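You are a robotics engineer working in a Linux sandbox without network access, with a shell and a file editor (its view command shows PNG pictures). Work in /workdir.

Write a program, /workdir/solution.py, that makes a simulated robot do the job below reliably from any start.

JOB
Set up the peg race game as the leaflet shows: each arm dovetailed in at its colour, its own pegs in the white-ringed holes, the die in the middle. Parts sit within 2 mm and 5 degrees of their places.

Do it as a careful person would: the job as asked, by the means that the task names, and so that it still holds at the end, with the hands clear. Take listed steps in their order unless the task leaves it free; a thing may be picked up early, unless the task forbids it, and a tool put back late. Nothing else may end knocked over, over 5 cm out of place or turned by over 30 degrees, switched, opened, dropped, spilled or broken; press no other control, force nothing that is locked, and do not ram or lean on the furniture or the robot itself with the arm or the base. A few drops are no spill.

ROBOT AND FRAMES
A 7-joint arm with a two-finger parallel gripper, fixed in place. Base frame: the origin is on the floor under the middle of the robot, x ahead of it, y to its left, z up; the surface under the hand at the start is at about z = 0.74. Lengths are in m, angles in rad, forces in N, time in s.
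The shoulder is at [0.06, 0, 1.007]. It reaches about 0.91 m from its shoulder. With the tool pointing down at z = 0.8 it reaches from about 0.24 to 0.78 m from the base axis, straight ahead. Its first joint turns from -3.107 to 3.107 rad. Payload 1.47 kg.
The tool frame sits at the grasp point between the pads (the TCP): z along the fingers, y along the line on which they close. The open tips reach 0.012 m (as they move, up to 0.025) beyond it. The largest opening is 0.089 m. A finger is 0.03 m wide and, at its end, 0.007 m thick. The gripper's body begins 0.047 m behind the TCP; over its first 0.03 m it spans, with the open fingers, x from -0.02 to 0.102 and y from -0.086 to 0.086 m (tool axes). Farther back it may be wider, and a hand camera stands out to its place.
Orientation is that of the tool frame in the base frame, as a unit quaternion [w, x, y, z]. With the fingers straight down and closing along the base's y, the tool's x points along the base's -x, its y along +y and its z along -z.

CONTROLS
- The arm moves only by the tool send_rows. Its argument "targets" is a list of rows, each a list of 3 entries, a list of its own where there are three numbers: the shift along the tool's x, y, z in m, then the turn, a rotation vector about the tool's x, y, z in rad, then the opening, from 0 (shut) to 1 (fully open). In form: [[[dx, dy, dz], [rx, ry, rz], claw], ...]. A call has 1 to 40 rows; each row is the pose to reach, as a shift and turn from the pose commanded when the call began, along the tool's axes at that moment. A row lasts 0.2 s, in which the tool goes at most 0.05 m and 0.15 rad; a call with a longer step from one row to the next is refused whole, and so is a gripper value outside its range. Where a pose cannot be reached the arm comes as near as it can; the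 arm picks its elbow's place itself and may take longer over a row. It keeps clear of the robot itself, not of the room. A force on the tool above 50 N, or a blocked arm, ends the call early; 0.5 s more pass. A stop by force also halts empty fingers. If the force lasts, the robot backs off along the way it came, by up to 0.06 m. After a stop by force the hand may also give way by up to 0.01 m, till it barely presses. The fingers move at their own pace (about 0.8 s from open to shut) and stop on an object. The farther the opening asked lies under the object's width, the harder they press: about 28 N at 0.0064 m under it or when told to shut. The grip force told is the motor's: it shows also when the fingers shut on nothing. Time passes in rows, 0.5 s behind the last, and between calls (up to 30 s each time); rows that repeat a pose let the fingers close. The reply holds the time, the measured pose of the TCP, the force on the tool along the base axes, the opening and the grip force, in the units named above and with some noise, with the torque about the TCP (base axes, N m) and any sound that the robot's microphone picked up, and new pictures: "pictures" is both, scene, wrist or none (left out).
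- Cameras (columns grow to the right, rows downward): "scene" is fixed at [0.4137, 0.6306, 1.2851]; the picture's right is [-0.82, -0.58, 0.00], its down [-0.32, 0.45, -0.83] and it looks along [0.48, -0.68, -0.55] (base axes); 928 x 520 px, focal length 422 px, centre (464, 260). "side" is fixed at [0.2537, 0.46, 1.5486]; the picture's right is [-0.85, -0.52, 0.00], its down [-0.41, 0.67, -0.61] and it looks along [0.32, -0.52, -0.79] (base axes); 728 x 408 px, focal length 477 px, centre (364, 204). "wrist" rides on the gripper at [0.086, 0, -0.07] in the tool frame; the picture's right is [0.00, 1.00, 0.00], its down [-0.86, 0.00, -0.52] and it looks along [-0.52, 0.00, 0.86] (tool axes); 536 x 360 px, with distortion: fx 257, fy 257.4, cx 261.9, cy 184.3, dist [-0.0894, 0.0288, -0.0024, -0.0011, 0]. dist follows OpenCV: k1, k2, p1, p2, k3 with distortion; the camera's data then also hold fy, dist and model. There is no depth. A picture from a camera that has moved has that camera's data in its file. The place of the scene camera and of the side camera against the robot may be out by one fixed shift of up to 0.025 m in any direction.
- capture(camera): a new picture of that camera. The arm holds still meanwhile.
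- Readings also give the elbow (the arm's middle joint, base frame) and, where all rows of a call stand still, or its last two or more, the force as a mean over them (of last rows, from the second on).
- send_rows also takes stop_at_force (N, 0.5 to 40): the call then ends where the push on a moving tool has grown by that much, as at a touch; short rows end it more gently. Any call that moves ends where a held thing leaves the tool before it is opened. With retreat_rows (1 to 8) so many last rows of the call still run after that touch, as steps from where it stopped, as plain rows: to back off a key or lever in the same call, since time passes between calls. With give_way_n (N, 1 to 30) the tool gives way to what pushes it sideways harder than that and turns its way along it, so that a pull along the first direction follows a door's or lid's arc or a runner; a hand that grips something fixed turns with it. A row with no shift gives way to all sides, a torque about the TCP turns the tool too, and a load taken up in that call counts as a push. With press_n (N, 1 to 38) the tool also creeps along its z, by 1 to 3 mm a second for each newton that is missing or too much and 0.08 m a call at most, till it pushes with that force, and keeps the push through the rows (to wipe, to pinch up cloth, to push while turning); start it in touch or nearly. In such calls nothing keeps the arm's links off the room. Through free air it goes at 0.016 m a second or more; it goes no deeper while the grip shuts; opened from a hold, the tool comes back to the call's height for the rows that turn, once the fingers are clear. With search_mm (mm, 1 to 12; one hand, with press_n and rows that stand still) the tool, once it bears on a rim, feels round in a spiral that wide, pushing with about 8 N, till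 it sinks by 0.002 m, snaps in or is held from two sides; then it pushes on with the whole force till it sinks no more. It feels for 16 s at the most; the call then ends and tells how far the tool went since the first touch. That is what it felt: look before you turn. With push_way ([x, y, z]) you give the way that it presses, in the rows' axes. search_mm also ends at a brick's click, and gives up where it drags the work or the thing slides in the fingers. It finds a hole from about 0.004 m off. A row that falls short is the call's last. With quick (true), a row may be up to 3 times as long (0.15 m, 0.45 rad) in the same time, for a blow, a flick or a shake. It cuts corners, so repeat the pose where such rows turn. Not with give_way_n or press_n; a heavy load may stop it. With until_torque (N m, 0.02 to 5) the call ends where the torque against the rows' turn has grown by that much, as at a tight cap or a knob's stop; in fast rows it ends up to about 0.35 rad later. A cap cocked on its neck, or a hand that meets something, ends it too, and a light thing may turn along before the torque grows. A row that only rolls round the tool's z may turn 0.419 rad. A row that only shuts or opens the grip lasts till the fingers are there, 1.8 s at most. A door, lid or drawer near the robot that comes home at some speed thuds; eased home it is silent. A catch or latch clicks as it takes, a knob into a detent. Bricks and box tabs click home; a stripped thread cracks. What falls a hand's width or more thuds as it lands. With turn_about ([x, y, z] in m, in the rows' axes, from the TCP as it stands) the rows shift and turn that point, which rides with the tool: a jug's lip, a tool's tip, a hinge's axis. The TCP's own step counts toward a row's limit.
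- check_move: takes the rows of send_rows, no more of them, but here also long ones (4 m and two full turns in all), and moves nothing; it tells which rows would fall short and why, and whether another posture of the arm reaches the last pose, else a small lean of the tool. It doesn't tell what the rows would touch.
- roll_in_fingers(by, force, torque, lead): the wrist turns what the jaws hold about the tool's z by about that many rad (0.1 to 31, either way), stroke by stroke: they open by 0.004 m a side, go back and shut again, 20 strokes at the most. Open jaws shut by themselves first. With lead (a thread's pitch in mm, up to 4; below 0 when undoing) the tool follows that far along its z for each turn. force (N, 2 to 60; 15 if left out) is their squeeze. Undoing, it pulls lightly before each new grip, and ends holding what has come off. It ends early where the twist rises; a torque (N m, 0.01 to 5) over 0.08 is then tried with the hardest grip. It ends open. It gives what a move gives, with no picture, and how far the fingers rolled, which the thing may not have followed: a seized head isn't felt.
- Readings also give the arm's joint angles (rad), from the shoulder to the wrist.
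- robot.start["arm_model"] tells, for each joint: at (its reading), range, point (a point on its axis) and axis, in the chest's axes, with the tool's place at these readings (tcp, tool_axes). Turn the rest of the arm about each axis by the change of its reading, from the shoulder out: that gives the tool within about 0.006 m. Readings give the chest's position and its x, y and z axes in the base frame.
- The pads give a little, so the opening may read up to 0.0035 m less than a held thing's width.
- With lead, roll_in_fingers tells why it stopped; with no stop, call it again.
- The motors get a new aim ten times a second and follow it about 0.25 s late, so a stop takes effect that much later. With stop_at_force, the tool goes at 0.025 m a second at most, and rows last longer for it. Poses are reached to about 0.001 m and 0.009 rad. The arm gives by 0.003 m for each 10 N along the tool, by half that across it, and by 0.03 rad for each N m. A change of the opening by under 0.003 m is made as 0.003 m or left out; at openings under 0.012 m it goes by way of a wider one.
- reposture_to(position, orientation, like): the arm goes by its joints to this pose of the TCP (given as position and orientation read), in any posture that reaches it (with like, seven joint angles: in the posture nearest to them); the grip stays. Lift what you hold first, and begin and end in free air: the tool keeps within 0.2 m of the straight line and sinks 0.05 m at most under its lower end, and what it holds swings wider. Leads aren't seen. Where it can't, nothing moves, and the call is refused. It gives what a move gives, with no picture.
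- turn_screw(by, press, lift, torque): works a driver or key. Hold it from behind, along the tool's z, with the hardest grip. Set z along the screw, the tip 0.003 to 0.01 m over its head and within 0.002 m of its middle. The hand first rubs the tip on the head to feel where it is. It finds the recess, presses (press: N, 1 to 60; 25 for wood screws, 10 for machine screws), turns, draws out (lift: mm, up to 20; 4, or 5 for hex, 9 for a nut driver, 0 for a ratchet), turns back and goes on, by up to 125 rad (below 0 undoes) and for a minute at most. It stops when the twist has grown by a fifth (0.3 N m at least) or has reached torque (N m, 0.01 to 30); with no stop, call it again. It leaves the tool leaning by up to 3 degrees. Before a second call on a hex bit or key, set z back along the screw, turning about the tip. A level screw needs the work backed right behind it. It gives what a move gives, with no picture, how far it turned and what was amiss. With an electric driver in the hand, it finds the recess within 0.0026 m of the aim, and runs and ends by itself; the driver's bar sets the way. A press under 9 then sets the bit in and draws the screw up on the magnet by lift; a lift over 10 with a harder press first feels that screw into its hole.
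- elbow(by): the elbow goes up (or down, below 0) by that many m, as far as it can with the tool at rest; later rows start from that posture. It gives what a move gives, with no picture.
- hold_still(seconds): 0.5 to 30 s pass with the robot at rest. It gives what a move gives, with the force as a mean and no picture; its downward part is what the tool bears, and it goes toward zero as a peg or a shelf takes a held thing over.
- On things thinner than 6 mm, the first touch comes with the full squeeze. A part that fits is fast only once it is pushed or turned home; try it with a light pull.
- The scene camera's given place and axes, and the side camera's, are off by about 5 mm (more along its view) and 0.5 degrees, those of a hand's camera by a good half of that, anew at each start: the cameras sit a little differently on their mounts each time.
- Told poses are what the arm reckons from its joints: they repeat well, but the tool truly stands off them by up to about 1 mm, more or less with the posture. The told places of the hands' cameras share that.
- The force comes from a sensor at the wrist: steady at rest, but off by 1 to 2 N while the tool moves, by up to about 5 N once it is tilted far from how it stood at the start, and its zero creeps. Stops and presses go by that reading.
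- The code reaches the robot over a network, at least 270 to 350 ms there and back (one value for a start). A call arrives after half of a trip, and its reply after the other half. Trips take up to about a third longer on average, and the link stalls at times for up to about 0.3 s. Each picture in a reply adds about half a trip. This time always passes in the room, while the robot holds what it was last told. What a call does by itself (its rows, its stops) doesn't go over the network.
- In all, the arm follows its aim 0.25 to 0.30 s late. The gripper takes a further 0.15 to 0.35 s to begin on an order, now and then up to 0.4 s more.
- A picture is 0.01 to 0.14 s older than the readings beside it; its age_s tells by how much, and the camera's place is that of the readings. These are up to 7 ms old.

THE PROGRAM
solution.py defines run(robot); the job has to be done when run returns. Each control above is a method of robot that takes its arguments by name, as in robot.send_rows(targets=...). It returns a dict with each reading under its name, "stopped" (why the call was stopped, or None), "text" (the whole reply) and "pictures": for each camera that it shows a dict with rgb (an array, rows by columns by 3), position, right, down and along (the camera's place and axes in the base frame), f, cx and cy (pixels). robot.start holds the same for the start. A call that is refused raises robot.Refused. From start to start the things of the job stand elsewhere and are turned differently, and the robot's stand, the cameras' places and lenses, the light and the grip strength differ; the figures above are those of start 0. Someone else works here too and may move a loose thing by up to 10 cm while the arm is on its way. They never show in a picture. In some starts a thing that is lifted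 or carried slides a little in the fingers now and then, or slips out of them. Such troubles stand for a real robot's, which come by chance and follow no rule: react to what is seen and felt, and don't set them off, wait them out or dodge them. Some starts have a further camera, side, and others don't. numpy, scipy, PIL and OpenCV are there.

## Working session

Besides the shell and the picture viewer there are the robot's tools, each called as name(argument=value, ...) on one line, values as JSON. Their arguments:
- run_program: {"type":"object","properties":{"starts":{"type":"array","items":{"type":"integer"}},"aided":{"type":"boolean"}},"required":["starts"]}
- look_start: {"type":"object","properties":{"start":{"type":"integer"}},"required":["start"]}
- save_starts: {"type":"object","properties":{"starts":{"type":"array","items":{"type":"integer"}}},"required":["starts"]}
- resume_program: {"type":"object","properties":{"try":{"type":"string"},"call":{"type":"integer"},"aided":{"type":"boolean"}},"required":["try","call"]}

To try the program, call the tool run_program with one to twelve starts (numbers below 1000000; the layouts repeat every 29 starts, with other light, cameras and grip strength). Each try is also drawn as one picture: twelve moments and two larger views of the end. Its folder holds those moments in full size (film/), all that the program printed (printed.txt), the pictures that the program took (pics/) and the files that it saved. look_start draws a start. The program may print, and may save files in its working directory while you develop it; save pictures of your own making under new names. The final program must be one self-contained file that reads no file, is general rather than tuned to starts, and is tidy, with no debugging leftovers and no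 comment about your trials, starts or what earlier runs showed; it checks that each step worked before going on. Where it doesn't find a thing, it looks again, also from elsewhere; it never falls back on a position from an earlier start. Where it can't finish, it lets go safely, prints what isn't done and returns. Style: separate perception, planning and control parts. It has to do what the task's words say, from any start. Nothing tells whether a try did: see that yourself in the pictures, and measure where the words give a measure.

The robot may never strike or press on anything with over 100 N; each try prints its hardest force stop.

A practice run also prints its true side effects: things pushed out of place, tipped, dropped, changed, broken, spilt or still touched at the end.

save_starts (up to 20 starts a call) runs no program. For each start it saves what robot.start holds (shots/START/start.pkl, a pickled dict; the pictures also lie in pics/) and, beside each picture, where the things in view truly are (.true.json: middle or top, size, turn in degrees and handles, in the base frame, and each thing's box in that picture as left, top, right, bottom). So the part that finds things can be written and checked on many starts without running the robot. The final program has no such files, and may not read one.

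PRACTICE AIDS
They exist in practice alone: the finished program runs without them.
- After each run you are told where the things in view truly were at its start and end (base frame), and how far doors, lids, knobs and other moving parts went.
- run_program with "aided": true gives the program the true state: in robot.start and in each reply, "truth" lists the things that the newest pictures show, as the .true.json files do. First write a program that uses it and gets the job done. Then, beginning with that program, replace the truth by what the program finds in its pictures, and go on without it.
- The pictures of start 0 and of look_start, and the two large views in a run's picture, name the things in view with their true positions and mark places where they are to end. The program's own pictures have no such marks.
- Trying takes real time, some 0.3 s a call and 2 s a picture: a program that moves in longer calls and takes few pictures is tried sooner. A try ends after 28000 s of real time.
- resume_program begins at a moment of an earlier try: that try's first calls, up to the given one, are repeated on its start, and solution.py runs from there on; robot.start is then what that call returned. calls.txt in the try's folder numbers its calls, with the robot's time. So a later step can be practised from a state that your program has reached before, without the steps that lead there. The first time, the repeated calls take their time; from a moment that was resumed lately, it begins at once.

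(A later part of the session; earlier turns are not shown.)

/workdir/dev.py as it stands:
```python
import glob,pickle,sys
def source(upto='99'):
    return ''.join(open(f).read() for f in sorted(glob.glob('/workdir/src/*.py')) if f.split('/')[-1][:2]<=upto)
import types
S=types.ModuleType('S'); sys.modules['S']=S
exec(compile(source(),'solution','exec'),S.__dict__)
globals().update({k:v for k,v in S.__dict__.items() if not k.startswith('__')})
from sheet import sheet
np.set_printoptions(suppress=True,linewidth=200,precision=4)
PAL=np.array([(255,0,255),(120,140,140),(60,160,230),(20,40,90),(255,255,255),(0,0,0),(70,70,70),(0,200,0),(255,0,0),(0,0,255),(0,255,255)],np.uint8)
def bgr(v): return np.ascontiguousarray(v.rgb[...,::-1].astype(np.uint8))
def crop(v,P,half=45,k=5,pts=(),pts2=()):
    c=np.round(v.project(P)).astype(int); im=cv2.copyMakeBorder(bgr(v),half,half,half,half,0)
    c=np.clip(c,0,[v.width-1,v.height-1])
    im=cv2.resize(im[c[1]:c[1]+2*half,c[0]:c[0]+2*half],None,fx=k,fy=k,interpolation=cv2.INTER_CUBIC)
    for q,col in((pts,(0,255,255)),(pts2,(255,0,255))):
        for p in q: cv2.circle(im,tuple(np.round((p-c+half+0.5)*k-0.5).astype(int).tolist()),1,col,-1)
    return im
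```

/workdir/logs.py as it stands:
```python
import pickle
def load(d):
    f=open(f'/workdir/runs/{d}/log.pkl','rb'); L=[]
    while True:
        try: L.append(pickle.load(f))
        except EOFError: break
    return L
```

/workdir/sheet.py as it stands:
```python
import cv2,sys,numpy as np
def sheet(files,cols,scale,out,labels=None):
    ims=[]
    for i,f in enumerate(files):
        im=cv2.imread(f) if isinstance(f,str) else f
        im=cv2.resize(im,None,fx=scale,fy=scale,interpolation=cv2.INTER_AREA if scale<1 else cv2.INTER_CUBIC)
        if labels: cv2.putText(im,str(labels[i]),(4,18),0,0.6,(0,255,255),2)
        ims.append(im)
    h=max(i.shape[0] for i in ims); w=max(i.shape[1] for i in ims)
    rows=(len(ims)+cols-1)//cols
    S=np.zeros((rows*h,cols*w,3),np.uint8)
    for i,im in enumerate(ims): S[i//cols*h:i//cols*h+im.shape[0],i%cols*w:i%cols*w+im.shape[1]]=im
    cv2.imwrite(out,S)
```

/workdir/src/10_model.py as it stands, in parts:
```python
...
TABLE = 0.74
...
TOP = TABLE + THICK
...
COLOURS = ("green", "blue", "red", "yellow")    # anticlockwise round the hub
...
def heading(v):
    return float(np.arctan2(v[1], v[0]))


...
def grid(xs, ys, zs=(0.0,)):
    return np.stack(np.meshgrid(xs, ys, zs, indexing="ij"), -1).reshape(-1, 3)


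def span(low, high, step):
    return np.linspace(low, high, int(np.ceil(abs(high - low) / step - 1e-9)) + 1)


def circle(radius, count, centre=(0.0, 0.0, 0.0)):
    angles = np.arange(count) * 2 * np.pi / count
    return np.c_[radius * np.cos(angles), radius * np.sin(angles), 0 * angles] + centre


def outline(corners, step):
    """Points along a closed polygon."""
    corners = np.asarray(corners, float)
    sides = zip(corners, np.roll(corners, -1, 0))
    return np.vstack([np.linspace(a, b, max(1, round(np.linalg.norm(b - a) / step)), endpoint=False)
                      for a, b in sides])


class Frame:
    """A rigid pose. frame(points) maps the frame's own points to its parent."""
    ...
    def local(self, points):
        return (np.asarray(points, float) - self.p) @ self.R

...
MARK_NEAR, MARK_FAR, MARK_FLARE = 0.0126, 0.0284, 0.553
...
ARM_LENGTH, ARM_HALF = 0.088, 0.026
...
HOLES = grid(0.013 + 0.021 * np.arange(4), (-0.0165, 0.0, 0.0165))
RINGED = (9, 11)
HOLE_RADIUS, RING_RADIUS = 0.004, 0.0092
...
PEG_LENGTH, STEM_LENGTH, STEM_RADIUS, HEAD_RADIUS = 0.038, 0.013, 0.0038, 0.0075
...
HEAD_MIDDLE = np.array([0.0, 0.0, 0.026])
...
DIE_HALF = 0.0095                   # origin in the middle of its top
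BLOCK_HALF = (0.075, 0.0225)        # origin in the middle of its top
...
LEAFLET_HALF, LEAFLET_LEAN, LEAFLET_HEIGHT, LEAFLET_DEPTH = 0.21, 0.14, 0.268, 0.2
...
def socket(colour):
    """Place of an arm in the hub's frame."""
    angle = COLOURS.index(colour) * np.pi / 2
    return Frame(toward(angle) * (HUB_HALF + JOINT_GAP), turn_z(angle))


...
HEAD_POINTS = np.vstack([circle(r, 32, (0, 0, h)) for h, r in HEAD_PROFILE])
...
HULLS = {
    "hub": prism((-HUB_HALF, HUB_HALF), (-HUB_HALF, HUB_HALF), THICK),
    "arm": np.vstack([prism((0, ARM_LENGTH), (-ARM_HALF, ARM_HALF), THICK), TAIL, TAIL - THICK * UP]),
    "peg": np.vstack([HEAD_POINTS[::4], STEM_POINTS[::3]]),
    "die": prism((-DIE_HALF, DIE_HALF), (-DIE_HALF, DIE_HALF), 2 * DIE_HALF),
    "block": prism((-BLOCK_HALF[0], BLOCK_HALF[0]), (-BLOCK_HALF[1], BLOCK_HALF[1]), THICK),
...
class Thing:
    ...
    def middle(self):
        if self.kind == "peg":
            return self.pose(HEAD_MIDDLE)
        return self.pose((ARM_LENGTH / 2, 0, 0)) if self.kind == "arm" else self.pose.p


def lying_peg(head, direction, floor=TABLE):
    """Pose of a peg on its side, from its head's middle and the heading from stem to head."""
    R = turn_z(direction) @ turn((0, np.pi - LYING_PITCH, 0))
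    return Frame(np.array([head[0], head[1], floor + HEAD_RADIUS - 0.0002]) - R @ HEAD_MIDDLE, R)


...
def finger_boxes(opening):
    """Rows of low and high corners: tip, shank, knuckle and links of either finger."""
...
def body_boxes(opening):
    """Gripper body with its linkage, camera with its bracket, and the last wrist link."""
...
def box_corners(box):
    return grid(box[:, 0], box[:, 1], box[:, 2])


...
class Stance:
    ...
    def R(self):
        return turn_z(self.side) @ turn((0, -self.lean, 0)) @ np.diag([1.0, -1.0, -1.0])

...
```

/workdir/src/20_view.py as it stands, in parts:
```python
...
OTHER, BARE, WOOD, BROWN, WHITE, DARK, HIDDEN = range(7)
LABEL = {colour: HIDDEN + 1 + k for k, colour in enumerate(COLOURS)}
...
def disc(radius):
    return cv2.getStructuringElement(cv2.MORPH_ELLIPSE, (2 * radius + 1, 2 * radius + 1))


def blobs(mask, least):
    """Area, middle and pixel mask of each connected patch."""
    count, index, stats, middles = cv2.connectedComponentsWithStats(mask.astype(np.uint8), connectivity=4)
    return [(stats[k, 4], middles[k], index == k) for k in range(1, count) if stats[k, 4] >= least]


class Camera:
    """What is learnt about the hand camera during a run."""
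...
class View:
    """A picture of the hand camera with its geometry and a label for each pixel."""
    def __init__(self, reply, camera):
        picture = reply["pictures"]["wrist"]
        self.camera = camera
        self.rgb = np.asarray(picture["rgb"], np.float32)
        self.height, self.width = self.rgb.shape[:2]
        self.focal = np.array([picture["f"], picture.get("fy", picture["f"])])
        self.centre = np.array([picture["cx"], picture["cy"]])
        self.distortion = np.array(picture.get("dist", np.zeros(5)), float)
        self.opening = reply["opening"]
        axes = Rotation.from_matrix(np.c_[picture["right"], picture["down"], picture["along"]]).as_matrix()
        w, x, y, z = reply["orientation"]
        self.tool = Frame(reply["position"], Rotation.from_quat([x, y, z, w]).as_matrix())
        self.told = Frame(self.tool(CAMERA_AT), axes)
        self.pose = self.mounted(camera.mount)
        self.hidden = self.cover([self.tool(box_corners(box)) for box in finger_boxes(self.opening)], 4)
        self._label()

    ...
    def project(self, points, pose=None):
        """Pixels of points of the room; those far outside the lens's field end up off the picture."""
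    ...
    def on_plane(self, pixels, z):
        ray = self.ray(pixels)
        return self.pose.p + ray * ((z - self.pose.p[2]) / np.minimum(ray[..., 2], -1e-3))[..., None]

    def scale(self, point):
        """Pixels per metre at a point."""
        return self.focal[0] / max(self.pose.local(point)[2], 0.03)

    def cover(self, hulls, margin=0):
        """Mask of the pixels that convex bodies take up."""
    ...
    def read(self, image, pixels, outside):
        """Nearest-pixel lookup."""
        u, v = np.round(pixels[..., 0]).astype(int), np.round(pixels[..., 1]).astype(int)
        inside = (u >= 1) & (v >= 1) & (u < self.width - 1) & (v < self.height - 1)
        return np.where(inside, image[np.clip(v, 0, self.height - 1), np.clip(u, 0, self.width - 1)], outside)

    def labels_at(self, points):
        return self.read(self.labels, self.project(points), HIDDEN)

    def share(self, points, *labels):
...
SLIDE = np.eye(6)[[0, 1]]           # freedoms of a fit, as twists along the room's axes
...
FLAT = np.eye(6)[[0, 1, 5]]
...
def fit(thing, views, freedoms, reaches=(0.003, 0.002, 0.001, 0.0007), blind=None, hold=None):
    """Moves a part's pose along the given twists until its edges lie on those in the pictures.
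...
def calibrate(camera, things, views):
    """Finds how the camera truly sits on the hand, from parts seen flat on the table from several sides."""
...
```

run_program(starts=[34,37,38,41,48], aided=true)

```text
start 34: the program ran to its end; ended at 40 s after 17 calls; force stops 0; side effects: none; picture: runs/011_start34/film.png
truly, at the start (base frame, m): game hub middle [0.44, -0.359, 0.749], turned -65.0 degrees; game arm middle [0.565, -0.07, 0.749], turned -124.0 degrees; game arm middle [0.229, -0.46, 0.749], turned -133.0 degrees; game arm middle [0.268, -0.369, 0.749], turned -162.0 degrees; game arm middle [0.68, -0.011, 0.749], turned 27.0 degrees; game peg middle [0.874, -0.176, 0.759], turned 71.0 degrees; game peg middle [0.613, -0.229, 0.759], turned 96.0 degrees; game peg middle [0.741, -0.3, 0.748], turned 52.0 degrees; game peg middle [0.633, -0.363, 0.759], turned 94.0 degrees; game peg middle [0.498, -0.449, 0.759], turned -94.0 degrees; game peg middle [0.431, -0.528, 0.764], turned -136.0 degrees; game peg middle [0.423, -0.637, 0.759], turned 80.0 degrees; game peg middle [0.355, -0.66, 0.759], turned 71.0 degrees; game die middle [0.306, -0.59, 0.749], turned -140.0 degrees; peg block middle [0.418, -0.54, 0.749], turned -136.0 degrees
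truly, at the end (base frame, m): game hub middle [0.44, -0.359, 0.749], turned -65.0 degrees; game arm middle [0.565, -0.07, 0.749], turned -124.0 degrees; game arm middle [0.229, -0.46, 0.749], turned -133.0 degrees; game arm middle [0.268, -0.369, 0.749], turned -162.0 degrees; game arm middle [0.68, -0.011, 0.749], turned 27.0 degrees; game peg middle [0.874, -0.176, 0.759], turned 71.0 degrees; game peg middle [0.613, -0.229, 0.759], turned 96.0 degrees; game peg middle [0.741, -0.3, 0.748], turned 52.0 degrees; game peg middle [0.633, -0.363, 0.759], turned 94.0 degrees; game peg middle [0.498, -0.449, 0.759], turned -94.0 degrees; game peg middle [0.431, -0.528, 0.764], turned -136.0 degrees; game peg middle [0.423, -0.637, 0.759], turned 80.0 degrees; game peg middle [0.355, -0.66, 0.759], turned 71.0 degrees; game die middle [0.306, -0.59, 0.749], turned -140.0 degrees

start 37: the program ran to its end; ended at 42 s after 17 calls; force stops 0; side effects: none; picture: runs/011_start37/film.png
truly, at the start (base frame, m): game hub middle [0.582, 0.091, 0.749], turned 179.0 degrees; game arm middle [0.436, 0.197, 0.749], turned -98.0 degrees; game arm middle [0.421, -0.259, 0.749], turned -4.0 degrees; game arm middle [0.542, -0.068, 0.749], turned -5.0 degrees; game arm middle [0.422, 0.302, 0.749], turned -141.0 degrees; game peg middle [0.673, 0.359, 0.747], turned -17.0 degrees; game peg middle [0.562, 0.268, 0.759], turned 122.0 degrees; game peg middle [0.781, 0.285, 0.759], turned 170.0 degrees; game peg middle [0.72, 0.247, 0.759], turned 152.0 degrees; game peg middle [0.549, -0.281, 0.759], turned 116.0 degrees; game peg middle [0.637, -0.166, 0.759], turned -95.0 degrees; game peg middle [0.598, -0.374, 0.759], turned 25.0 degrees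; game peg middle [0.561, -0.328, 0.759], turned 75.0 degrees; game die middle [0.553, -0.485, 0.749], turned -35.0 degrees; peg block middle [0.667, 0.236, 0.749], turned -93.0 degrees; game leaflet middle [0.832, -0.027, 0.873], turned -94.0 degrees
truly, at the end (base frame, m): game hub middle [0.582, 0.091, 0.749], turned 179.0 degrees; game arm middle [0.436, 0.197, 0.749], turned -98.0 degrees; game arm middle [0.421, -0.259, 0.749], turned -4.0 degrees; game arm middle [0.542, -0.068, 0.749], turned -5.0 degrees; game arm middle [0.422, 0.302, 0.749], turned -141.0 degrees; game peg middle [0.673, 0.359, 0.747], turned -17.0 degrees; game peg middle [0.562, 0.268, 0.759], turned 122.0 degrees; game peg middle [0.781, 0.285, 0.759], turned 170.0 degrees; game peg middle [0.72, 0.247, 0.759], turned 152.0 degrees; game peg middle [0.549, -0.281, 0.759], turned 116.0 degrees; game peg middle [0.637, -0.166, 0.759], turned -95.0 degrees; game peg middle [0.598, -0.374, 0.759], turned 25.0 degrees; game peg middle [0.561, -0.328, 0.759], turned 75.0 degrees; game die middle [0.553, -0.485, 0.749], turned -35.0 degrees

start 38: the program ran to its end; ended at 43 s after 17 calls; force stops 0; side effects: none; picture: runs/011_start38/film.png
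truly, at the start (base frame, m): game hub middle [0.607, 0.006, 0.749], turned -58.0 degrees; game arm middle [0.434, 0.244, 0.749], turned -39.0 degrees; game arm middle [0.369, -0.205, 0.749], turned 173.0 degrees; game arm middle [0.356, -0.045, 0.749], turned 34.0 degrees; game arm middle [0.462, 0.365, 0.749], turned -70.0 degrees; game peg middle [0.73, 0.371, 0.759], turned -117.0 degrees; game peg middle [0.502, 0.493, 0.759], turned 149.0 degrees; game peg middle [0.604, 0.321, 0.759], turned 158.0 degrees; game peg middle [0.772, 0.349, 0.759], turned 161.0 degrees; game peg middle [0.546, -0.099, 0.759], turned -38.0 degrees; game peg middle [0.729, -0.027, 0.759], turned 90.0 degrees; game peg middle [0.528, -0.168, 0.759], turned -149.0 degrees; game peg middle [0.636, -0.279, 0.759], turned -84.0 degrees; game die middle [0.575, -0.219, 0.749], turned 9.0 degrees; peg block middle [0.645, 0.36, 0.749], turned -90.0 degrees
truly, at the end (base frame, m): game hub middle [0.607, 0.006, 0.749], turned -58.0 degrees; game arm middle [0.434, 0.244, 0.749], turned -39.0 degrees; game arm middle [0.369, -0.205, 0.749], turned 173.0 degrees; game arm middle [0.356, -0.045, 0.749], turned 34.0 degrees; game arm middle [0.462, 0.365, 0.749], turned -70.0 degrees; game peg middle [0.73, 0.371, 0.759], turned -117.0 degrees; game peg middle [0.502, 0.493, 0.759], turned 149.0 degrees; game peg middle [0.604, 0.321, 0.759], turned 158.0 degrees; game peg middle [0.772, 0.349, 0.759], turned 161.0 degrees; game peg middle [0.546, -0.099, 0.759], turned -38.0 degrees; game peg middle [0.729, -0.027, 0.759], turned 90.0 degrees; game peg middle [0.528, -0.168, 0.759], turned -149.0 degrees; game peg middle [0.636, -0.279, 0.759], turned -84.0 degrees; game die middle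 [0.575, -0.219, 0.749], turned 9.0 degrees

start 41: the program ran to its end; ended at 42 s after 17 calls; force stops 0; side effects: none; picture: runs/011_start41/film.png
truly, at the start (base frame, m): game hub middle [0.629, -0.087, 0.749], turned 144.0 degrees; game arm middle [0.44, 0.097, 0.749], turned -28.0 degrees; game arm middle [0.506, -0.386, 0.749], turned -109.0 degrees; game arm middle [0.53, -0.207, 0.749], turned -76.0 degrees; game arm middle [0.548, 0.227, 0.749], turned 2.0 degrees; game peg middle [0.747, 0.25, 0.759], turned 127.0 degrees; game peg middle [0.6, 0.314, 0.759], turned 158.0 degrees; game peg middle [0.711, 0.06, 0.759], turned 156.0 degrees; game peg middle [0.731, -0.013, 0.759], turned 176.0 degrees; game peg middle [0.722, -0.244, 0.747], turned -103.0 degrees; game peg middle [0.664, -0.192, 0.759], turned 96.0 degrees; game peg middle [0.729, -0.386, 0.759], turned -173.0 degrees; game peg middle [0.716, -0.295, 0.759], turned -20.0 degrees; game die middle [0.645, -0.522, 0.749], turned 40.0 degrees; peg block middle [0.67, -0.301, 0.749], turned -89.0 degrees; peg block middle [0.645, 0.21, 0.749], turned -90.0 degrees
truly, at the end (base frame, m): game hub middle [0.629, -0.087, 0.749], turned 144.0 degrees; game arm middle [0.44, 0.097, 0.749], turned -28.0 degrees; game arm middle [0.506, -0.386, 0.749], turned -109.0 degrees; game arm middle [0.53, -0.207, 0.749], turned -76.0 degrees; game arm middle [0.548, 0.227, 0.749], turned 2.0 degrees; game peg middle [0.747, 0.25, 0.759], turned 127.0 degrees; game peg middle [0.711, 0.06, 0.759], turned 156.0 degrees; game peg middle [0.731, -0.013, 0.759], turned 176.0 degrees; game peg middle [0.722, -0.244, 0.747], turned -103.0 degrees; game peg middle [0.664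, -0.192, 0.759], turned 96.0 degrees; game peg middle [0.729, -0.386, 0.759], turned -173.0 degrees; game peg middle [0.716, -0.295, 0.759], turned -20.0 degrees; game die middle [0.645, -0.522, 0.749], turned 40.0 degrees

start 48: the program ran to its end; ended at 41 s after 17 calls; force stops 0; side effects: none; picture: runs/011_start48/film.png
truly, at the start (base frame, m): game hub middle [0.643, -0.415, 0.749], turned -107.0 degrees; game arm middle [0.42, -0.215, 0.749], turned -76.0 degrees; game arm middle [0.23, -0.537, 0.749], turned -130.0 degrees; game arm middle [0.498, -0.437, 0.749], turned -119.0 degrees; game arm middle [0.599, -0.171, 0.749], turned 27.0 degrees; game peg middle [0.699, -0.149, 0.759], turned 93.0 degrees; game peg middle [0.748, -0.122, 0.759], turned 3.0 degrees; game peg middle [0.651, -0.283, 0.759], turned -36.0 degrees; game peg middle [0.788, -0.337, 0.759], turned -30.0 degrees; game peg middle [0.505, -0.538, 0.759], turned 43.0 degrees; game peg middle [0.459, -0.514, 0.759], turned 107.0 degrees; game peg middle [0.33, -0.596, 0.759], turned 126.0 degrees; game peg middle [0.466, -0.733, 0.747], turned -134.0 degrees; game die middle [0.256, -0.627, 0.749], turned 25.0 degrees; peg block middle [0.418, -0.689, 0.749], turned -135.0 degrees
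truly, at the end (base frame, m): game hub middle [0.643, -0.415, 0.749], turned -107.0 degrees; game arm middle [0.42, -0.215, 0.749], turned -76.0 degrees; game arm middle [0.23, -0.537, 0.749], turned -130.0 degrees; game arm middle [0.498, -0.437, 0.749], turned -119.0 degrees; game arm middle [0.599, -0.171, 0.749], turned 27.0 degrees; game peg middle [0.699, -0.149, 0.759], turned 93.0 degrees; game peg middle [0.748, -0.122, 0.759], turned 3.0 degrees; game peg middle [0.651, -0.283, 0.759], turned -36.0 degrees; game peg middle [0.788, -0.337, 0.759], turned -30.0 degrees; game peg middle [0.505, -0.538, 0.759], turned 43.0 degrees; game peg middle [0.459, -0.514, 0.759], turned 107.0 degrees; game peg middle [0.33, -0.596, 0.759], turned 126.0 degrees; game peg middle [0.466, -0.733, 0.747], turned -134.0 degrees; game die middle [0.256, -0.627, 0.749], turned 25.0 degrees
```

```bash
cd /workdir && ls runs && cat >> logs.py <<'E'
def survey(d,S):
    L=load(d); cam=S.Camera(); vs=[]
    for n,k,kw,r in L[1:]:
        if r.get('pictures'):
            vs.append(S.View(r,cam))
            if cam.table_tint is None and n>=4: cam.table_tint=vs[-1].tint
    vs=[S.View(r,cam) for n,k,kw,r in L[1:] if r.get('pictures')]
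    T={}
    for n,k,kw,r in L:
        for t in r.get('truth',[]): T[(t['name'],tuple(t['centre']))]=t
    return vs,list(T.values())
E
python3 - <<'E'
from dev import *
from logs import *
vs,T=survey('010_start31',S)
ims=[]
for v in vs: ims+= [bgr(v),PAL[v.labels]]
sheet(ims[:24],4,0.8,'v/a.png')
print([ (t['name'],t['centre']) for t in T if not t['name'].startswith('game ') or 'leaf' in t['name']])
E
```

```text
002_start1
004_start0
005_start0
005_start1
005_start3
006_start0
007_start0
008_start0
010_start31
011_start34
011_start37
011_start38
011_start41
011_start48
[('peg block', [0.707, -0.278, 0.749]), ('peg block', [0.694, 0.164, 0.749]), ('rusty bearing', [0.535, 0.55, 0.747]), ('game leaflet', [0.889, -0.128, 0.873])]
```

View /workdir/v/a.png

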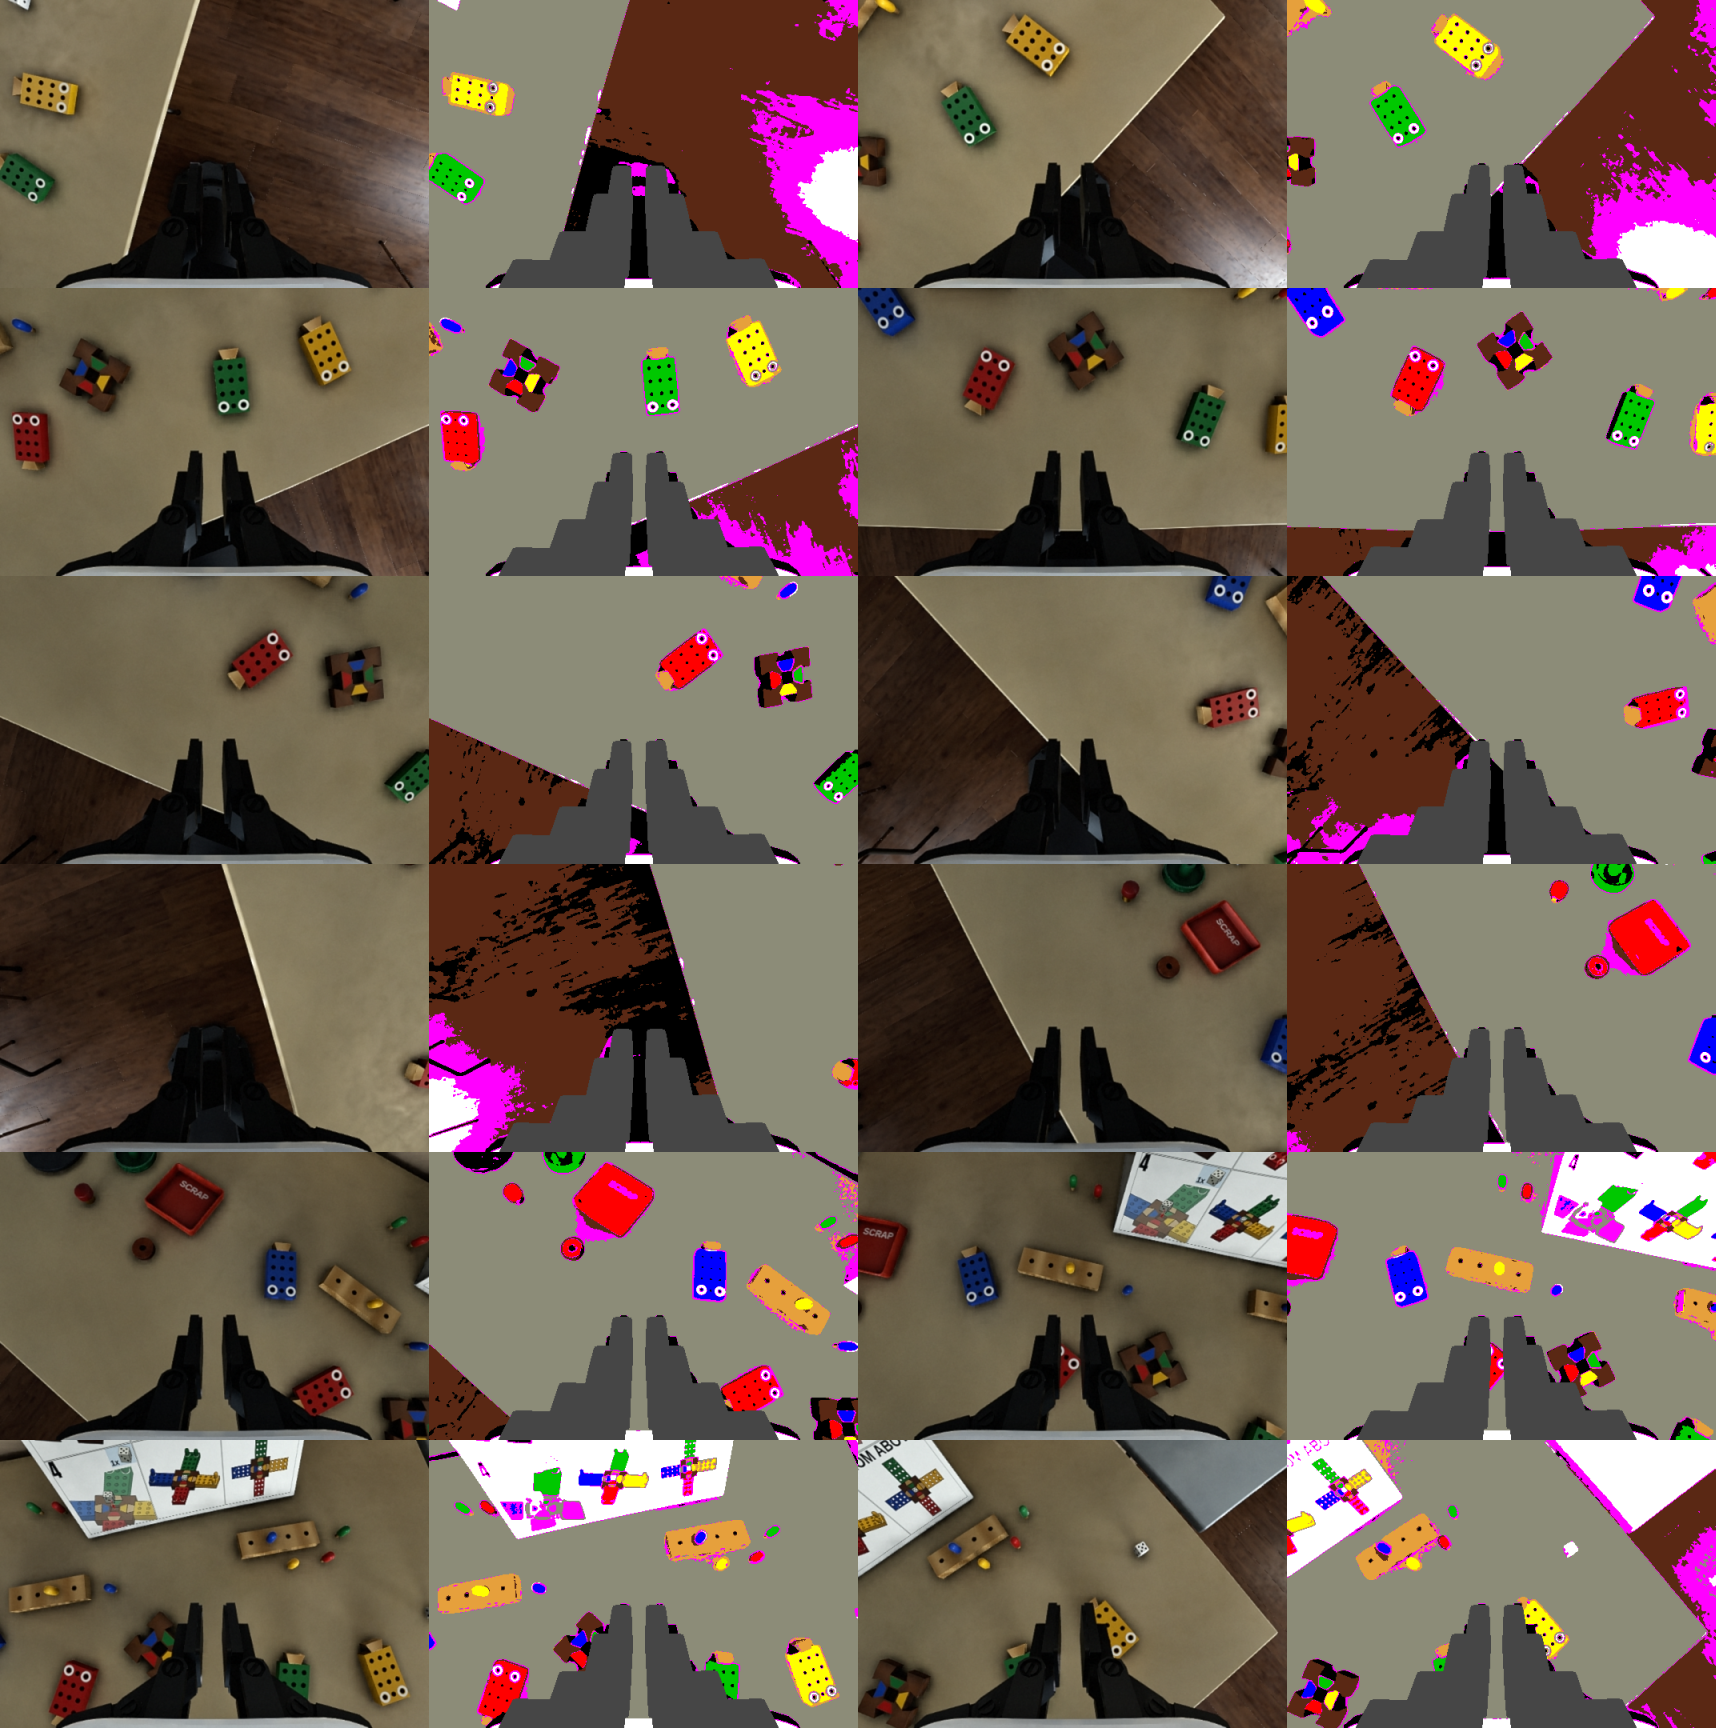

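```bash
cd /workdir && python3 - <<'E'
s=open('src/20_view.py').read()
s=s.replace('''        self.hidden = self.cover([self.tool(box_corners(box)) for box in finger_boxes(self.opening)], 4)
''','''        boxes = [*finger_boxes(self.opening), body_boxes(self.opening)[0]]
        self.hidden = self.cover([self.tool(box_corners(box)) for box in boxes], 4)
        self.screen = None
''')
s=s.replace('''    def labels_at(self, points):
        return self.read(self.labels, self.project(points), HIDDEN)
''','''    def screen_by(self, leaflet):
        """From now on, what lies behind the leaflet's face counts as hidden."""
        self.screen = leaflet and (self.cover([leaflet.hull], 2), leaflet.pose)

    def labels_at(self, points):
        pixels = self.project(points)
        labels = self.read(self.labels, pixels, HIDDEN)
        if self.screen:
            mask, pose = self.screen
            behind = pose.local(points) @ (1, 0, -LEAFLET_LEAN / LEAFLET_HEIGHT) > 0
            labels = np.where(behind & self.read(mask, pixels, False), HIDDEN, labels)
        return labels

    def sees(self, points):
        return float(np.mean(self.labels_at(points) != HIDDEN))
''')
open('src/20_view.py','w').write(s)
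E
cat > src/30_find.py <<'E'


# =============================================================================
# Perception: finding the parts in a set of pictures
# =============================================================================

PAINTS = tuple(LABEL.values())
ANY = (OTHER, BARE, WOOD, BROWN, WHITE, DARK) + PAINTS


def other_than(*labels):
    return tuple(label for label in ANY if label not in labels)


def border(xs, ys, step, z=0.0):
    return outline([(xs[0], ys[0], z), (xs[1], ys[0], z), (xs[1], ys[1], z), (xs[0], ys[1], z)], step)


def pattern(kind, colour=None):
    """Groups of model points, each with the labels that they should show and its weight."""
    if kind == "arm":
        paint = LABEL[colour]
        body = np.vstack([grid((0.004, 0.024, 0.044, 0.064), (-0.022, -0.008, 0.008, 0.022)),
                          grid((0.084,), (-0.003, 0.003))])
        rings = np.vstack([circle(0.0066, 6, HOLES[k]) for k in RINGED])
        return [(body, (paint,), 3), (grid((-0.005, -0.011), (-0.008, 0, 0.008)), (WOOD, OTHER, BARE), 1),
                (rings, (WHITE, OTHER), 1),
                (border((-0.006, ARM_LENGTH + 0.007), (-0.033, 0.033), 0.016), other_than(paint), 2)]
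    if kind == "hub":
        mark = np.array([[0.016, 0, 0], [0.024, 0.007, 0], [0.024, -0.007, 0], [0.022, 0, 0]])
        lobe = np.array([[0.024, 0.024, 0], [0.040, 0.040, 0], [0.040, 0.022, 0], [0.022, 0.040, 0]])
        return ([(mark @ socket(c).R.T, (LABEL[c],), 1) for c in COLOURS]
                + [(np.vstack([lobe @ socket(c).R.T for c in COLOURS]), (BROWN, DARK, OTHER), 2)])
    if kind == "block":
        x, y = BLOCK_HALF
        return [(border((0.003 - x, x - 0.003), (0.003 - y, y - 0.003), 0.012), (WOOD, LABEL["yellow"]), 2),
                (grid(np.linspace(-0.036, 0.036, 3), (-0.008, 0.008)), (WOOD, LABEL["yellow"]), 1),
                (border((-x - 0.004, x + 0.004), (-y - 0.004, y + 0.004), 0.012), other_than(WOOD), 1.5)]
    across = np.linspace(-LEAFLET_HALF + 0.008, LEAFLET_HALF - 0.008, 11)
    slope = np.array([LEAFLET_LEAN / LEAFLET_HEIGHT, 0, 1])
    face = np.vstack([grid((0,), across) + h * slope for h in (0.006, 0.03, 0.08)])
    edges = np.vstack([grid((0,), across[[0, -1]]) + h * slope for h in (0.006, 0.02, 0.04, 0.07, 0.1)])
    beside = grid((0.0, 0.02), [s * (LEAFLET_HALF + d) for s in (-1, 1) for d in (0.008, 0.03)])
    return [(face, (WHITE,) + PAINTS, 2), (edges, (WHITE, OTHER), 1),
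            (grid((-0.005, -0.025), across), (BARE, WOOD), 2), (beside, (BARE, WOOD), 1)]


def likeness(groups, places, yaws, views):
    """How well the pictures show the pattern at each of the places and yaws, from 0 to 1."""
    c, s = np.cos(yaws)[:, None], np.sin(yaws)[:, None]
    total = 0
    for points, labels, weight in groups:
        x, y, z = points.T
        placed = places[:, None] + np.stack([c * x - s * y, s * x + c * y, 0 * c + z], -1)
        found = np.concatenate([view.labels_at(placed) for view in views], 1)
        total += weight * np.isin(found, labels).sum(1) / np.maximum((found != HIDDEN).sum(1), 0.7 * len(points))
    return total / sum(weight for _, _, weight in groups)


def search(kind, colour, guesses, step, turn_step, views):
    """The likeliest of the guesses (rows of x, y, z, yaw), bettered on ever finer grids."""
    groups = pattern(kind, colour)
    for _ in range(4):
        scores = likeness(groups, guesses[:, :3], guesses[:, 3], views)
        best = guesses[scores.argmax()]
        step, turn_step = step / 2, turn_step / 2
        around = grid(*[(0, -1, 1, -2, 2)] * 3) * (step, step, turn_step)
        guesses = best + np.insert(around, 2, 0, 1)
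    return Thing(kind, Frame.flat(*best), colour, float(scores.max()))


def seeing(views, point):
    """The views that have a point near and in sight."""
    return [view for view in views if np.linalg.norm(view.pose.p - point) < 0.62
            and view.sees(point + grid((-0.02, 0, 0.02), (-0.02, 0, 0.02))) > 0.3]


def patches(views, labels, least, most, z):
    """Middles of the patches with these labels whose area, laid at a height, is within bounds."""
    spots = []
    for view in views:
        mask = cv2.morphologyEx(np.isin(view.labels, labels).astype(np.uint8), cv2.MORPH_CLOSE, disc(1))
        for area, pixel, _ in blobs(mask, 20):
            spot = view.on_plane(pixel, z)
            if least < area / view.scale(spot) ** 2 < most and view.sees(spot) and np.hypot(*spot[:2]) < 1.0:
                spots.append(spot)
    return spots


def distinct(items, place, apart):
    """Drops each item that lies near an earlier one."""
    kept = []
    for item in items:
        if all(np.linalg.norm((place(item) - place(other))[:2]) > apart for other in kept):
            kept.append(item)
    return kept


def find_flat(kind, colour, spots, views):
    """Hubs, arms or blocks about the spots, the likeliest first."""
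    found = []
    for spot in distinct(spots, lambda p: p, 0.012):
        near = seeing(views, spot)
        if near:
            guesses = np.insert(grid(span(-0.016, 0.016, 0.008), span(-0.016, 0.016, 0.008),
                                     np.arange(28) * np.pi / 14), 2, 0, 1) + (*spot, 0)
            if kind == "arm":
                guesses[:, :2] -= ARM_LENGTH / 2 * np.c_[np.cos(guesses[:, 3]), np.sin(guesses[:, 3])]
            found.append(search(kind, colour, guesses, 0.008, np.pi / 14, near))
    found = sorted((thing for thing in found if thing.score > 0.68), key=lambda thing: -thing.score)
    return distinct(found, lambda thing: thing.middle, 0.04)


def find_fitting(kind, colour, spots, views):
    """The likeliest hub or arm whose edges bear it out."""
    for thing in find_flat(kind, colour, spots, views):
        result = fit(thing, seeing(views, thing.middle), FLAT, (0.0035, 0.003, 0.002, 0.0015))
        if result.count >= 50 and result.share > 0.6:
            return replace(thing, pose=result.pose)
    return None


def find_hub(views):
    marks = [patches(views, (paint,), 1e-4, 8e-4, TOP) for paint in PAINTS]
    spots = [(a + b) / 2 for first, second in ((0, 2), (1, 3)) for a in marks[first] for b in marks[second]
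             if 0.03 < np.linalg.norm(a - b) < 0.055]
    return find_fitting("hub", None, spots, views)


def find_arm(colour, views):
    return find_fitting("arm", colour, patches(views, (LABEL[colour],), 0.002, 0.009, TOP), views)


def find_blocks(views):
    return find_flat("block", None, patches(views, (WOOD,), 0.003, 0.013, TOP), views)


def find_leaflet(views):
    bearings = [heading(view.pose.p) for view in views]
    polar = grid(span(0.64, 0.92, 0.028), span(min(bearings), max(bearings), 0.05), span(-0.48, 0.48, 0.12))
    radius, bearing, skew = polar.T
    guesses = np.c_[radius * np.cos(bearing), radius * np.sin(bearing), 0 * radius + TABLE, bearing + skew]
    far = [view for view in views if np.hypot(*view.pose.p[:2]) > 0.53]
    leaflet = search("leaflet", None, guesses, 0.034, 0.12, far) if far else None
    return leaflet if leaflet and leaflet.score > 0.7 else None


def overlap(view, thing, points, labels, ignored):
    """Intersection over union of a small body's outline with the pixels of its labels about it."""
    pixels = view.project(thing.pose(points))
    pad = 0.006 * view.scale(thing.middle)
    low = np.maximum(np.floor(pixels.min(0) - pad), 0).astype(int)
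    high = np.minimum(np.ceil(pixels.max(0) + pad) + 1, (view.width, view.height)).astype(int)
    if (high - low).min() < 3:
        return 0, 0
    window = np.s_[low[1]:high[1], low[0]:high[0]]
    body = np.zeros((high - low)[::-1], np.uint8)
    cv2.fillConvexPoly(body, cv2.convexHull(np.round((pixels - low) * 16).astype(np.int32)), 1, shift=4)
    usable = cv2.dilate(body, disc(int(pad))).astype(bool) & ~ignored[window]
    body, shown = body.astype(bool) & usable, np.isin(view.labels[window], labels) & usable
    return int((body & shown).sum()), int((body | shown).sum())


class Spotter:
    """Finds pegs and the die, given the flat things that they may stand on or be seen against."""

    def __init__(self, views, flats):
        self.views, self.flats = views, flats
        self.masks = {}

    def ignored(self, view, colour):
        """Pixels that would show this colour (None: white) with no small part there."""
        if (view, colour) not in self.masks:
            hulls = []
            for flat in self.flats:
                if flat.kind == "arm" and colour is None:
                    hulls += [flat.pose(circle(RING_RADIUS, 8, HOLES[k])) for k in RINGED]
                elif flat.kind == "arm" and flat.colour == colour:
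                    hulls.append(flat.pose(HULLS["arm"][:8]))
                elif flat.kind == "hub" and colour:
                    mark = np.array([[r, s * MARK_FLARE * r, 0] for r in (MARK_NEAR, MARK_FAR) for s in (-1, 1)])
                    hulls.append(flat.pose(mark @ socket(colour).R.T))
            self.masks[view, colour] = view.hidden | view.cover(hulls, 2)
        return self.masks[view, colour]

    def floor(self, point):
        """The flat thing under a point, if any."""
        for flat in self.flats:
            q, hull = flat.pose.local(point)[:2], HULLS[flat.kind][:, :2]
            if (q > hull.min(0)).all() and (q < hull.max(0)).all():
                return flat
        return None

    def score(self, thing):
        """Mean overlap in the views that show enough of the part; a lone view counts for less."""
        points = HEAD_POINTS[::2] if thing.kind == "peg" else HULLS["die"]
        labels = (LABEL[thing.colour],) if thing.kind == "peg" else (WHITE,)
        shares = []
        for view in self.views:
            if np.linalg.norm(view.pose.p - thing.middle) < 0.62 and view.sees(thing.hull) > 0.6:
                both, either = overlap(view, thing, points, labels, self.ignored(view, thing.colour))
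                if either > 0.6e-4 * view.scale(thing.middle) ** 2:
                    shares.append(both / either)
        return sum(shares) / (len(shares) + 0.2 * (len(self.views) > 1) + 1e-9)

    def sightings(self, colour, least, most):
        """Views and pixels of the patches of a colour that have about a part's size."""
        for view in self.views:
            mask = (view.labels == LABEL.get(colour, WHITE)) & ~self.ignored(view, colour)
            for area, pixel, _ in blobs(cv2.morphologyEx(mask.astype(np.uint8), cv2.MORPH_CLOSE, disc(1)), 15):
                spot = view.on_plane(pixel, TABLE + 0.02)
                if least < area / view.scale(spot) ** 2 < most and np.hypot(*spot[:2]) < 1.0:
                    yield view, pixel

    def refine(self, thing, freedoms, reaches=(0.004, 0.003, 0.002, 0.001)):
        result = fit(thing, seeing(self.views, thing.middle), freedoms, reaches)
        better = replace(thing, pose=result.pose)
        return max((replace(t, score=self.score(t)) for t in (better, thing)), key=lambda t: t.score + 0.05 * (t.pose is better.pose))

    def stem_shown(self, peg):
        stem = peg.pose(grid((0,), (-0.002, 0, 0.002), (0.003, 0.006, 0.009)))
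        found = np.concatenate([view.labels_at(stem) for view in seeing(self.views, peg.middle)] or [[HIDDEN]])
        return np.isin(found, (WOOD, LABEL["yellow"])).sum() / max((found != HIDDEN).sum(), 1)

    def peg_at(self, view, pixel, colour):
        """The likeliest way for a peg to stand or lie that puts its head on a pixel."""
        head = view.on_plane(pixel, TABLE + HEAD_MIDDLE[2])
        under = self.floor(head)
        if under:
            head = view.on_plane(pixel, TOP - STEM_LENGTH + HEAD_MIDDLE[2])
        standing = self.refine(Thing("peg", Frame(head - HEAD_MIDDLE), colour), SLIDE)
        lying = []
        for floor in (TABLE, TOP)[:1 + bool(under)]:
            head = view.on_plane(pixel, floor + HEAD_RADIUS)
            lying += [Thing("peg", lying_peg(head, k * np.pi / 4, floor), colour) for k in range(4)]
        best = max(lying, key=self.score)
        if self.score(best) < standing.score - 0.3:
            return standing
        direction, floor = heading(best.pose.R[:, 2]), best.middle[2] - HEAD_RADIUS + 0.0002
        ways = [self.refine(Thing("peg", lying_peg(best.middle, direction + k * np.pi, floor), colour), FLAT)
                for k in (0, 1)]
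        best = max(ways, key=lambda peg: peg.score + self.stem_shown(peg))
        return best if best.score > standing.score else standing

    def pegs(self, colour):
        found = []
        for view, pixel in self.sightings(colour, 0.7e-4, 9e-4):
            if not any(peg.score > 0.7 and np.linalg.norm(view.project(peg.middle) - pixel)
                       < 0.006 * view.scale(peg.middle) for peg in found):
                found.append(self.peg_at(view, pixel, colour))
        found = sorted((peg for peg in found if peg.score > 0.5), key=lambda peg: -peg.score)
        return distinct(found, lambda peg: peg.middle, 0.013)

    def die(self):
        found = []
        for view, pixel in self.sightings(None, 1.5e-4, 12e-4):
            floor = TOP if self.floor(view.on_plane(pixel, TOP + DIE_HALF)) else TABLE
            x, y, _ = view.on_plane(pixel, floor + DIE_HALF)
            guesses = [Thing("die", Frame.flat(x, y, floor + 2 * DIE_HALF, k * np.pi / 8)) for k in range(4)]
            best = max(guesses, key=self.score)
            if self.score(best) > 0.3:
                found.append(self.refine(best, FLAT))
        best = max(found, key=lambda die: die.score, default=None)
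        return best if best and best.score > 0.5 else None
E
cat > t_find.py <<'E'
from dev import *
from logs import *
import time,sys
def report(name,t,T,truthname):
    if t is None: print('   MISSING',name); return
    c=t.pose((0.036,0,0)) if t.kind=='arm' else t.pose((0,0,0.019)) if t.kind=='peg' else t.pose((0.1,0,0)) if t.kind=='leaflet' else t.middle
    cand=[x for x in T if x['name']==truthname]
    if not cand: print('  ',name,c,'no truth'); return
    x=min(cand,key=lambda x:np.linalg.norm(np.array(x['centre'][:2])-c[:2]))
    per={'block':180,'die':90}.get(t.kind,360)
    dy=(np.degrees(t.pose.yaw)-90-x['yaw']+per/2)%per-per/2
    e=(c[:2]-x['centre'][:2])*1000
    ex='tilt %.0f/%d z %.3f/%.3f'%(np.degrees(t.pose.tilt),x['tilt'],c[2],x['centre'][2])+(' dir %.0f/%d'%(np.degrees(heading(t.pose.R[:,2])),x['yaw']) if x['tilt'] else '') if t.kind=='peg' else 'dyaw %.1f'%dy
    print('   %-11s s=%.2f e=(%.1f,%.1f) %s'%(name,t.score,*e,ex),c[:2] if np.hypot(*e)>5 else '')
for d in sys.argv[1:]:
    vs,T=survey(d,S); print(d)
    t0=time.time(); lf=find_leaflet(vs); t1=time.time(); report('leaflet',lf,T,'game leaflet')
    for v in vs: v.screen_by(lf)
    hub=find_hub(vs); arms=[find_arm(c,vs) for c in COLOURS]; t2=time.time()
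    calibrate(vs[0].camera,[t for t in [hub]+arms if t],vs); t3=time.time()
    report('hub',hub,T,'game hub')
    for c,a in zip(COLOURS,arms): report(c+' arm',a,T,'game arm')
    bl=find_blocks(vs)
    for b in bl: report('block',b,T,'peg block')
    sp=Spotter(vs,[t for t in [hub]+arms+bl if t]); t4=time.time()
    for c in COLOURS:
        for p in sp.pegs(c): report(c+' peg',p,T,'game peg')
    report('die',sp.die(),T,'game die'); print('   times',np.diff([t0,t1,t2,t3,t4,time.time()]).round(1))
E
python3 t_find.py 010_start31 011_start34
```

```text
010_start31
   leaflet     s=0.94 e=(7.0,-3.2) dyaw -1.4 [ 0.896  -0.1312]
   MISSING hub
   MISSING green arm
   MISSING blue arm
   MISSING red arm
   MISSING yellow arm
   block       s=0.85 e=(6.5,-1.2) dyaw -89.6 [0.7005 0.1628]
   block       s=0.84 e=(-8.0,-5.9) dyaw -89.0 [ 0.699  -0.2839]
   green peg   s=0.66 e=(2.8,-5.0) tilt 0/0 z 0.759/0.759 [ 0.6978 -0.406 ]
   green peg   s=0.66 e=(5.1,-1.0) tilt 0/0 z 0.759/0.759 [0.8761 0.176 ]
   green peg   s=0.64 e=(-106.3,-92.3) tilt 87/0 z 0.747/0.759 [ 0.5707 -0.0523]
   green peg   s=0.56 e=(-168.3,44.4) tilt 87/0 z 0.747/0.759 [ 0.4847 -0.2426]
   blue peg    s=0.70 e=(-94.1,-63.0) tilt 87/0 z 0.747/0.759 [ 0.5829 -0.023 ]
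   blue peg    s=0.64 e=(3.6,-4.0) tilt 0/0 z 0.764/0.764 [ 0.7116 -0.264 ]
   blue peg    s=0.64 e=(4.8,-1.1) tilt 0/0 z 0.759/0.759 
   red peg     s=0.70 e=(-122.3,-53.5) tilt 87/0 z 0.747/0.759 [ 0.5547 -0.0135]
   red peg     s=0.67 e=(5.4,-1.2) tilt 0/0 z 0.759/0.759 [0.8654 0.1248]
   red peg     s=0.62 e=(2.6,-5.2) tilt 0/0 z 0.759/0.759 [ 0.6556 -0.3602]
   red peg     s=0.54 e=(-131.6,579.9) tilt 87/0 z 0.747/0.764 [0.5624 0.7259]
   red peg     s=0.53 e=(-140.5,574.0) tilt 0/0 z 0.759/0.764 [0.5535 0.72  ]
   yellow peg  s=0.72 e=(-135.9,-78.7) tilt 87/0 z 0.747/0.759 [ 0.5411 -0.0387]
   yellow peg  s=0.65 e=(4.7,-1.2) tilt 0/0 z 0.764/0.764 
   yellow peg  s=0.64 e=(3.9,-4.2) tilt 0/0 z 0.759/0.759 [ 0.6569 -0.2912]
   die         s=0.69 e=(1.1,-5.6) dyaw 3.3 [ 0.5111 -0.5436]
   times [0.1 1.2 0.  0.1 5.3]
011_start34
   leaflet     s=0.92 e=(7.1,5.2) dyaw 0.6 [ 0.7321 -0.4768]
   hub         s=1.00 e=(0.8,-0.7) dyaw 0.1 
   green arm   s=0.97 e=(1.2,-0.8) dyaw -0.0 
   blue arm    s=0.95 e=(1.6,-0.2) dyaw -0.2 
   red arm     s=0.95 e=(1.3,-1.1) dyaw -0.1 
   yellow arm  s=0.93 e=(1.3,-0.9) dyaw -0.3 
   block       s=0.91 e=(3.2,-2.2) dyaw -88.8 
   block       s=0.78 e=(3.8,-0.4) dyaw 89.4 
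   block       s=0.76 e=(198.7,-171.8) dyaw 1.0 [ 0.6167 -0.7118]
   green peg   s=0.85 e=(0.8,-0.3) tilt 0/0 z 0.759/0.759 
   green peg   s=0.82 e=(0.7,0.4) tilt 0/0 z 0.759/0.759 
   blue peg    s=0.84 e=(1.1,0.2) tilt 0/0 z 0.764/0.764 
   blue peg    s=0.78 e=(0.8,0.2) tilt 0/0 z 0.759/0.759 
   red peg     s=0.84 e=(0.3,-0.9) tilt 0/0 z 0.759/0.759 
   red peg     s=0.69 e=(0.0,0.1) tilt 0/0 z 0.759/0.759 
   yellow peg  s=0.81 e=(0.2,-0.6) tilt 0/0 z 0.759/0.759 
   yellow peg  s=0.64 e=(3.1,-1.1) tilt 87/81 z 0.747/0.748 dir -44/52 
   die         s=0.81 e=(0.9,-0.9) dyaw 1.4 
   times [0.1 0.8 0.8 0.3 1.2]
```

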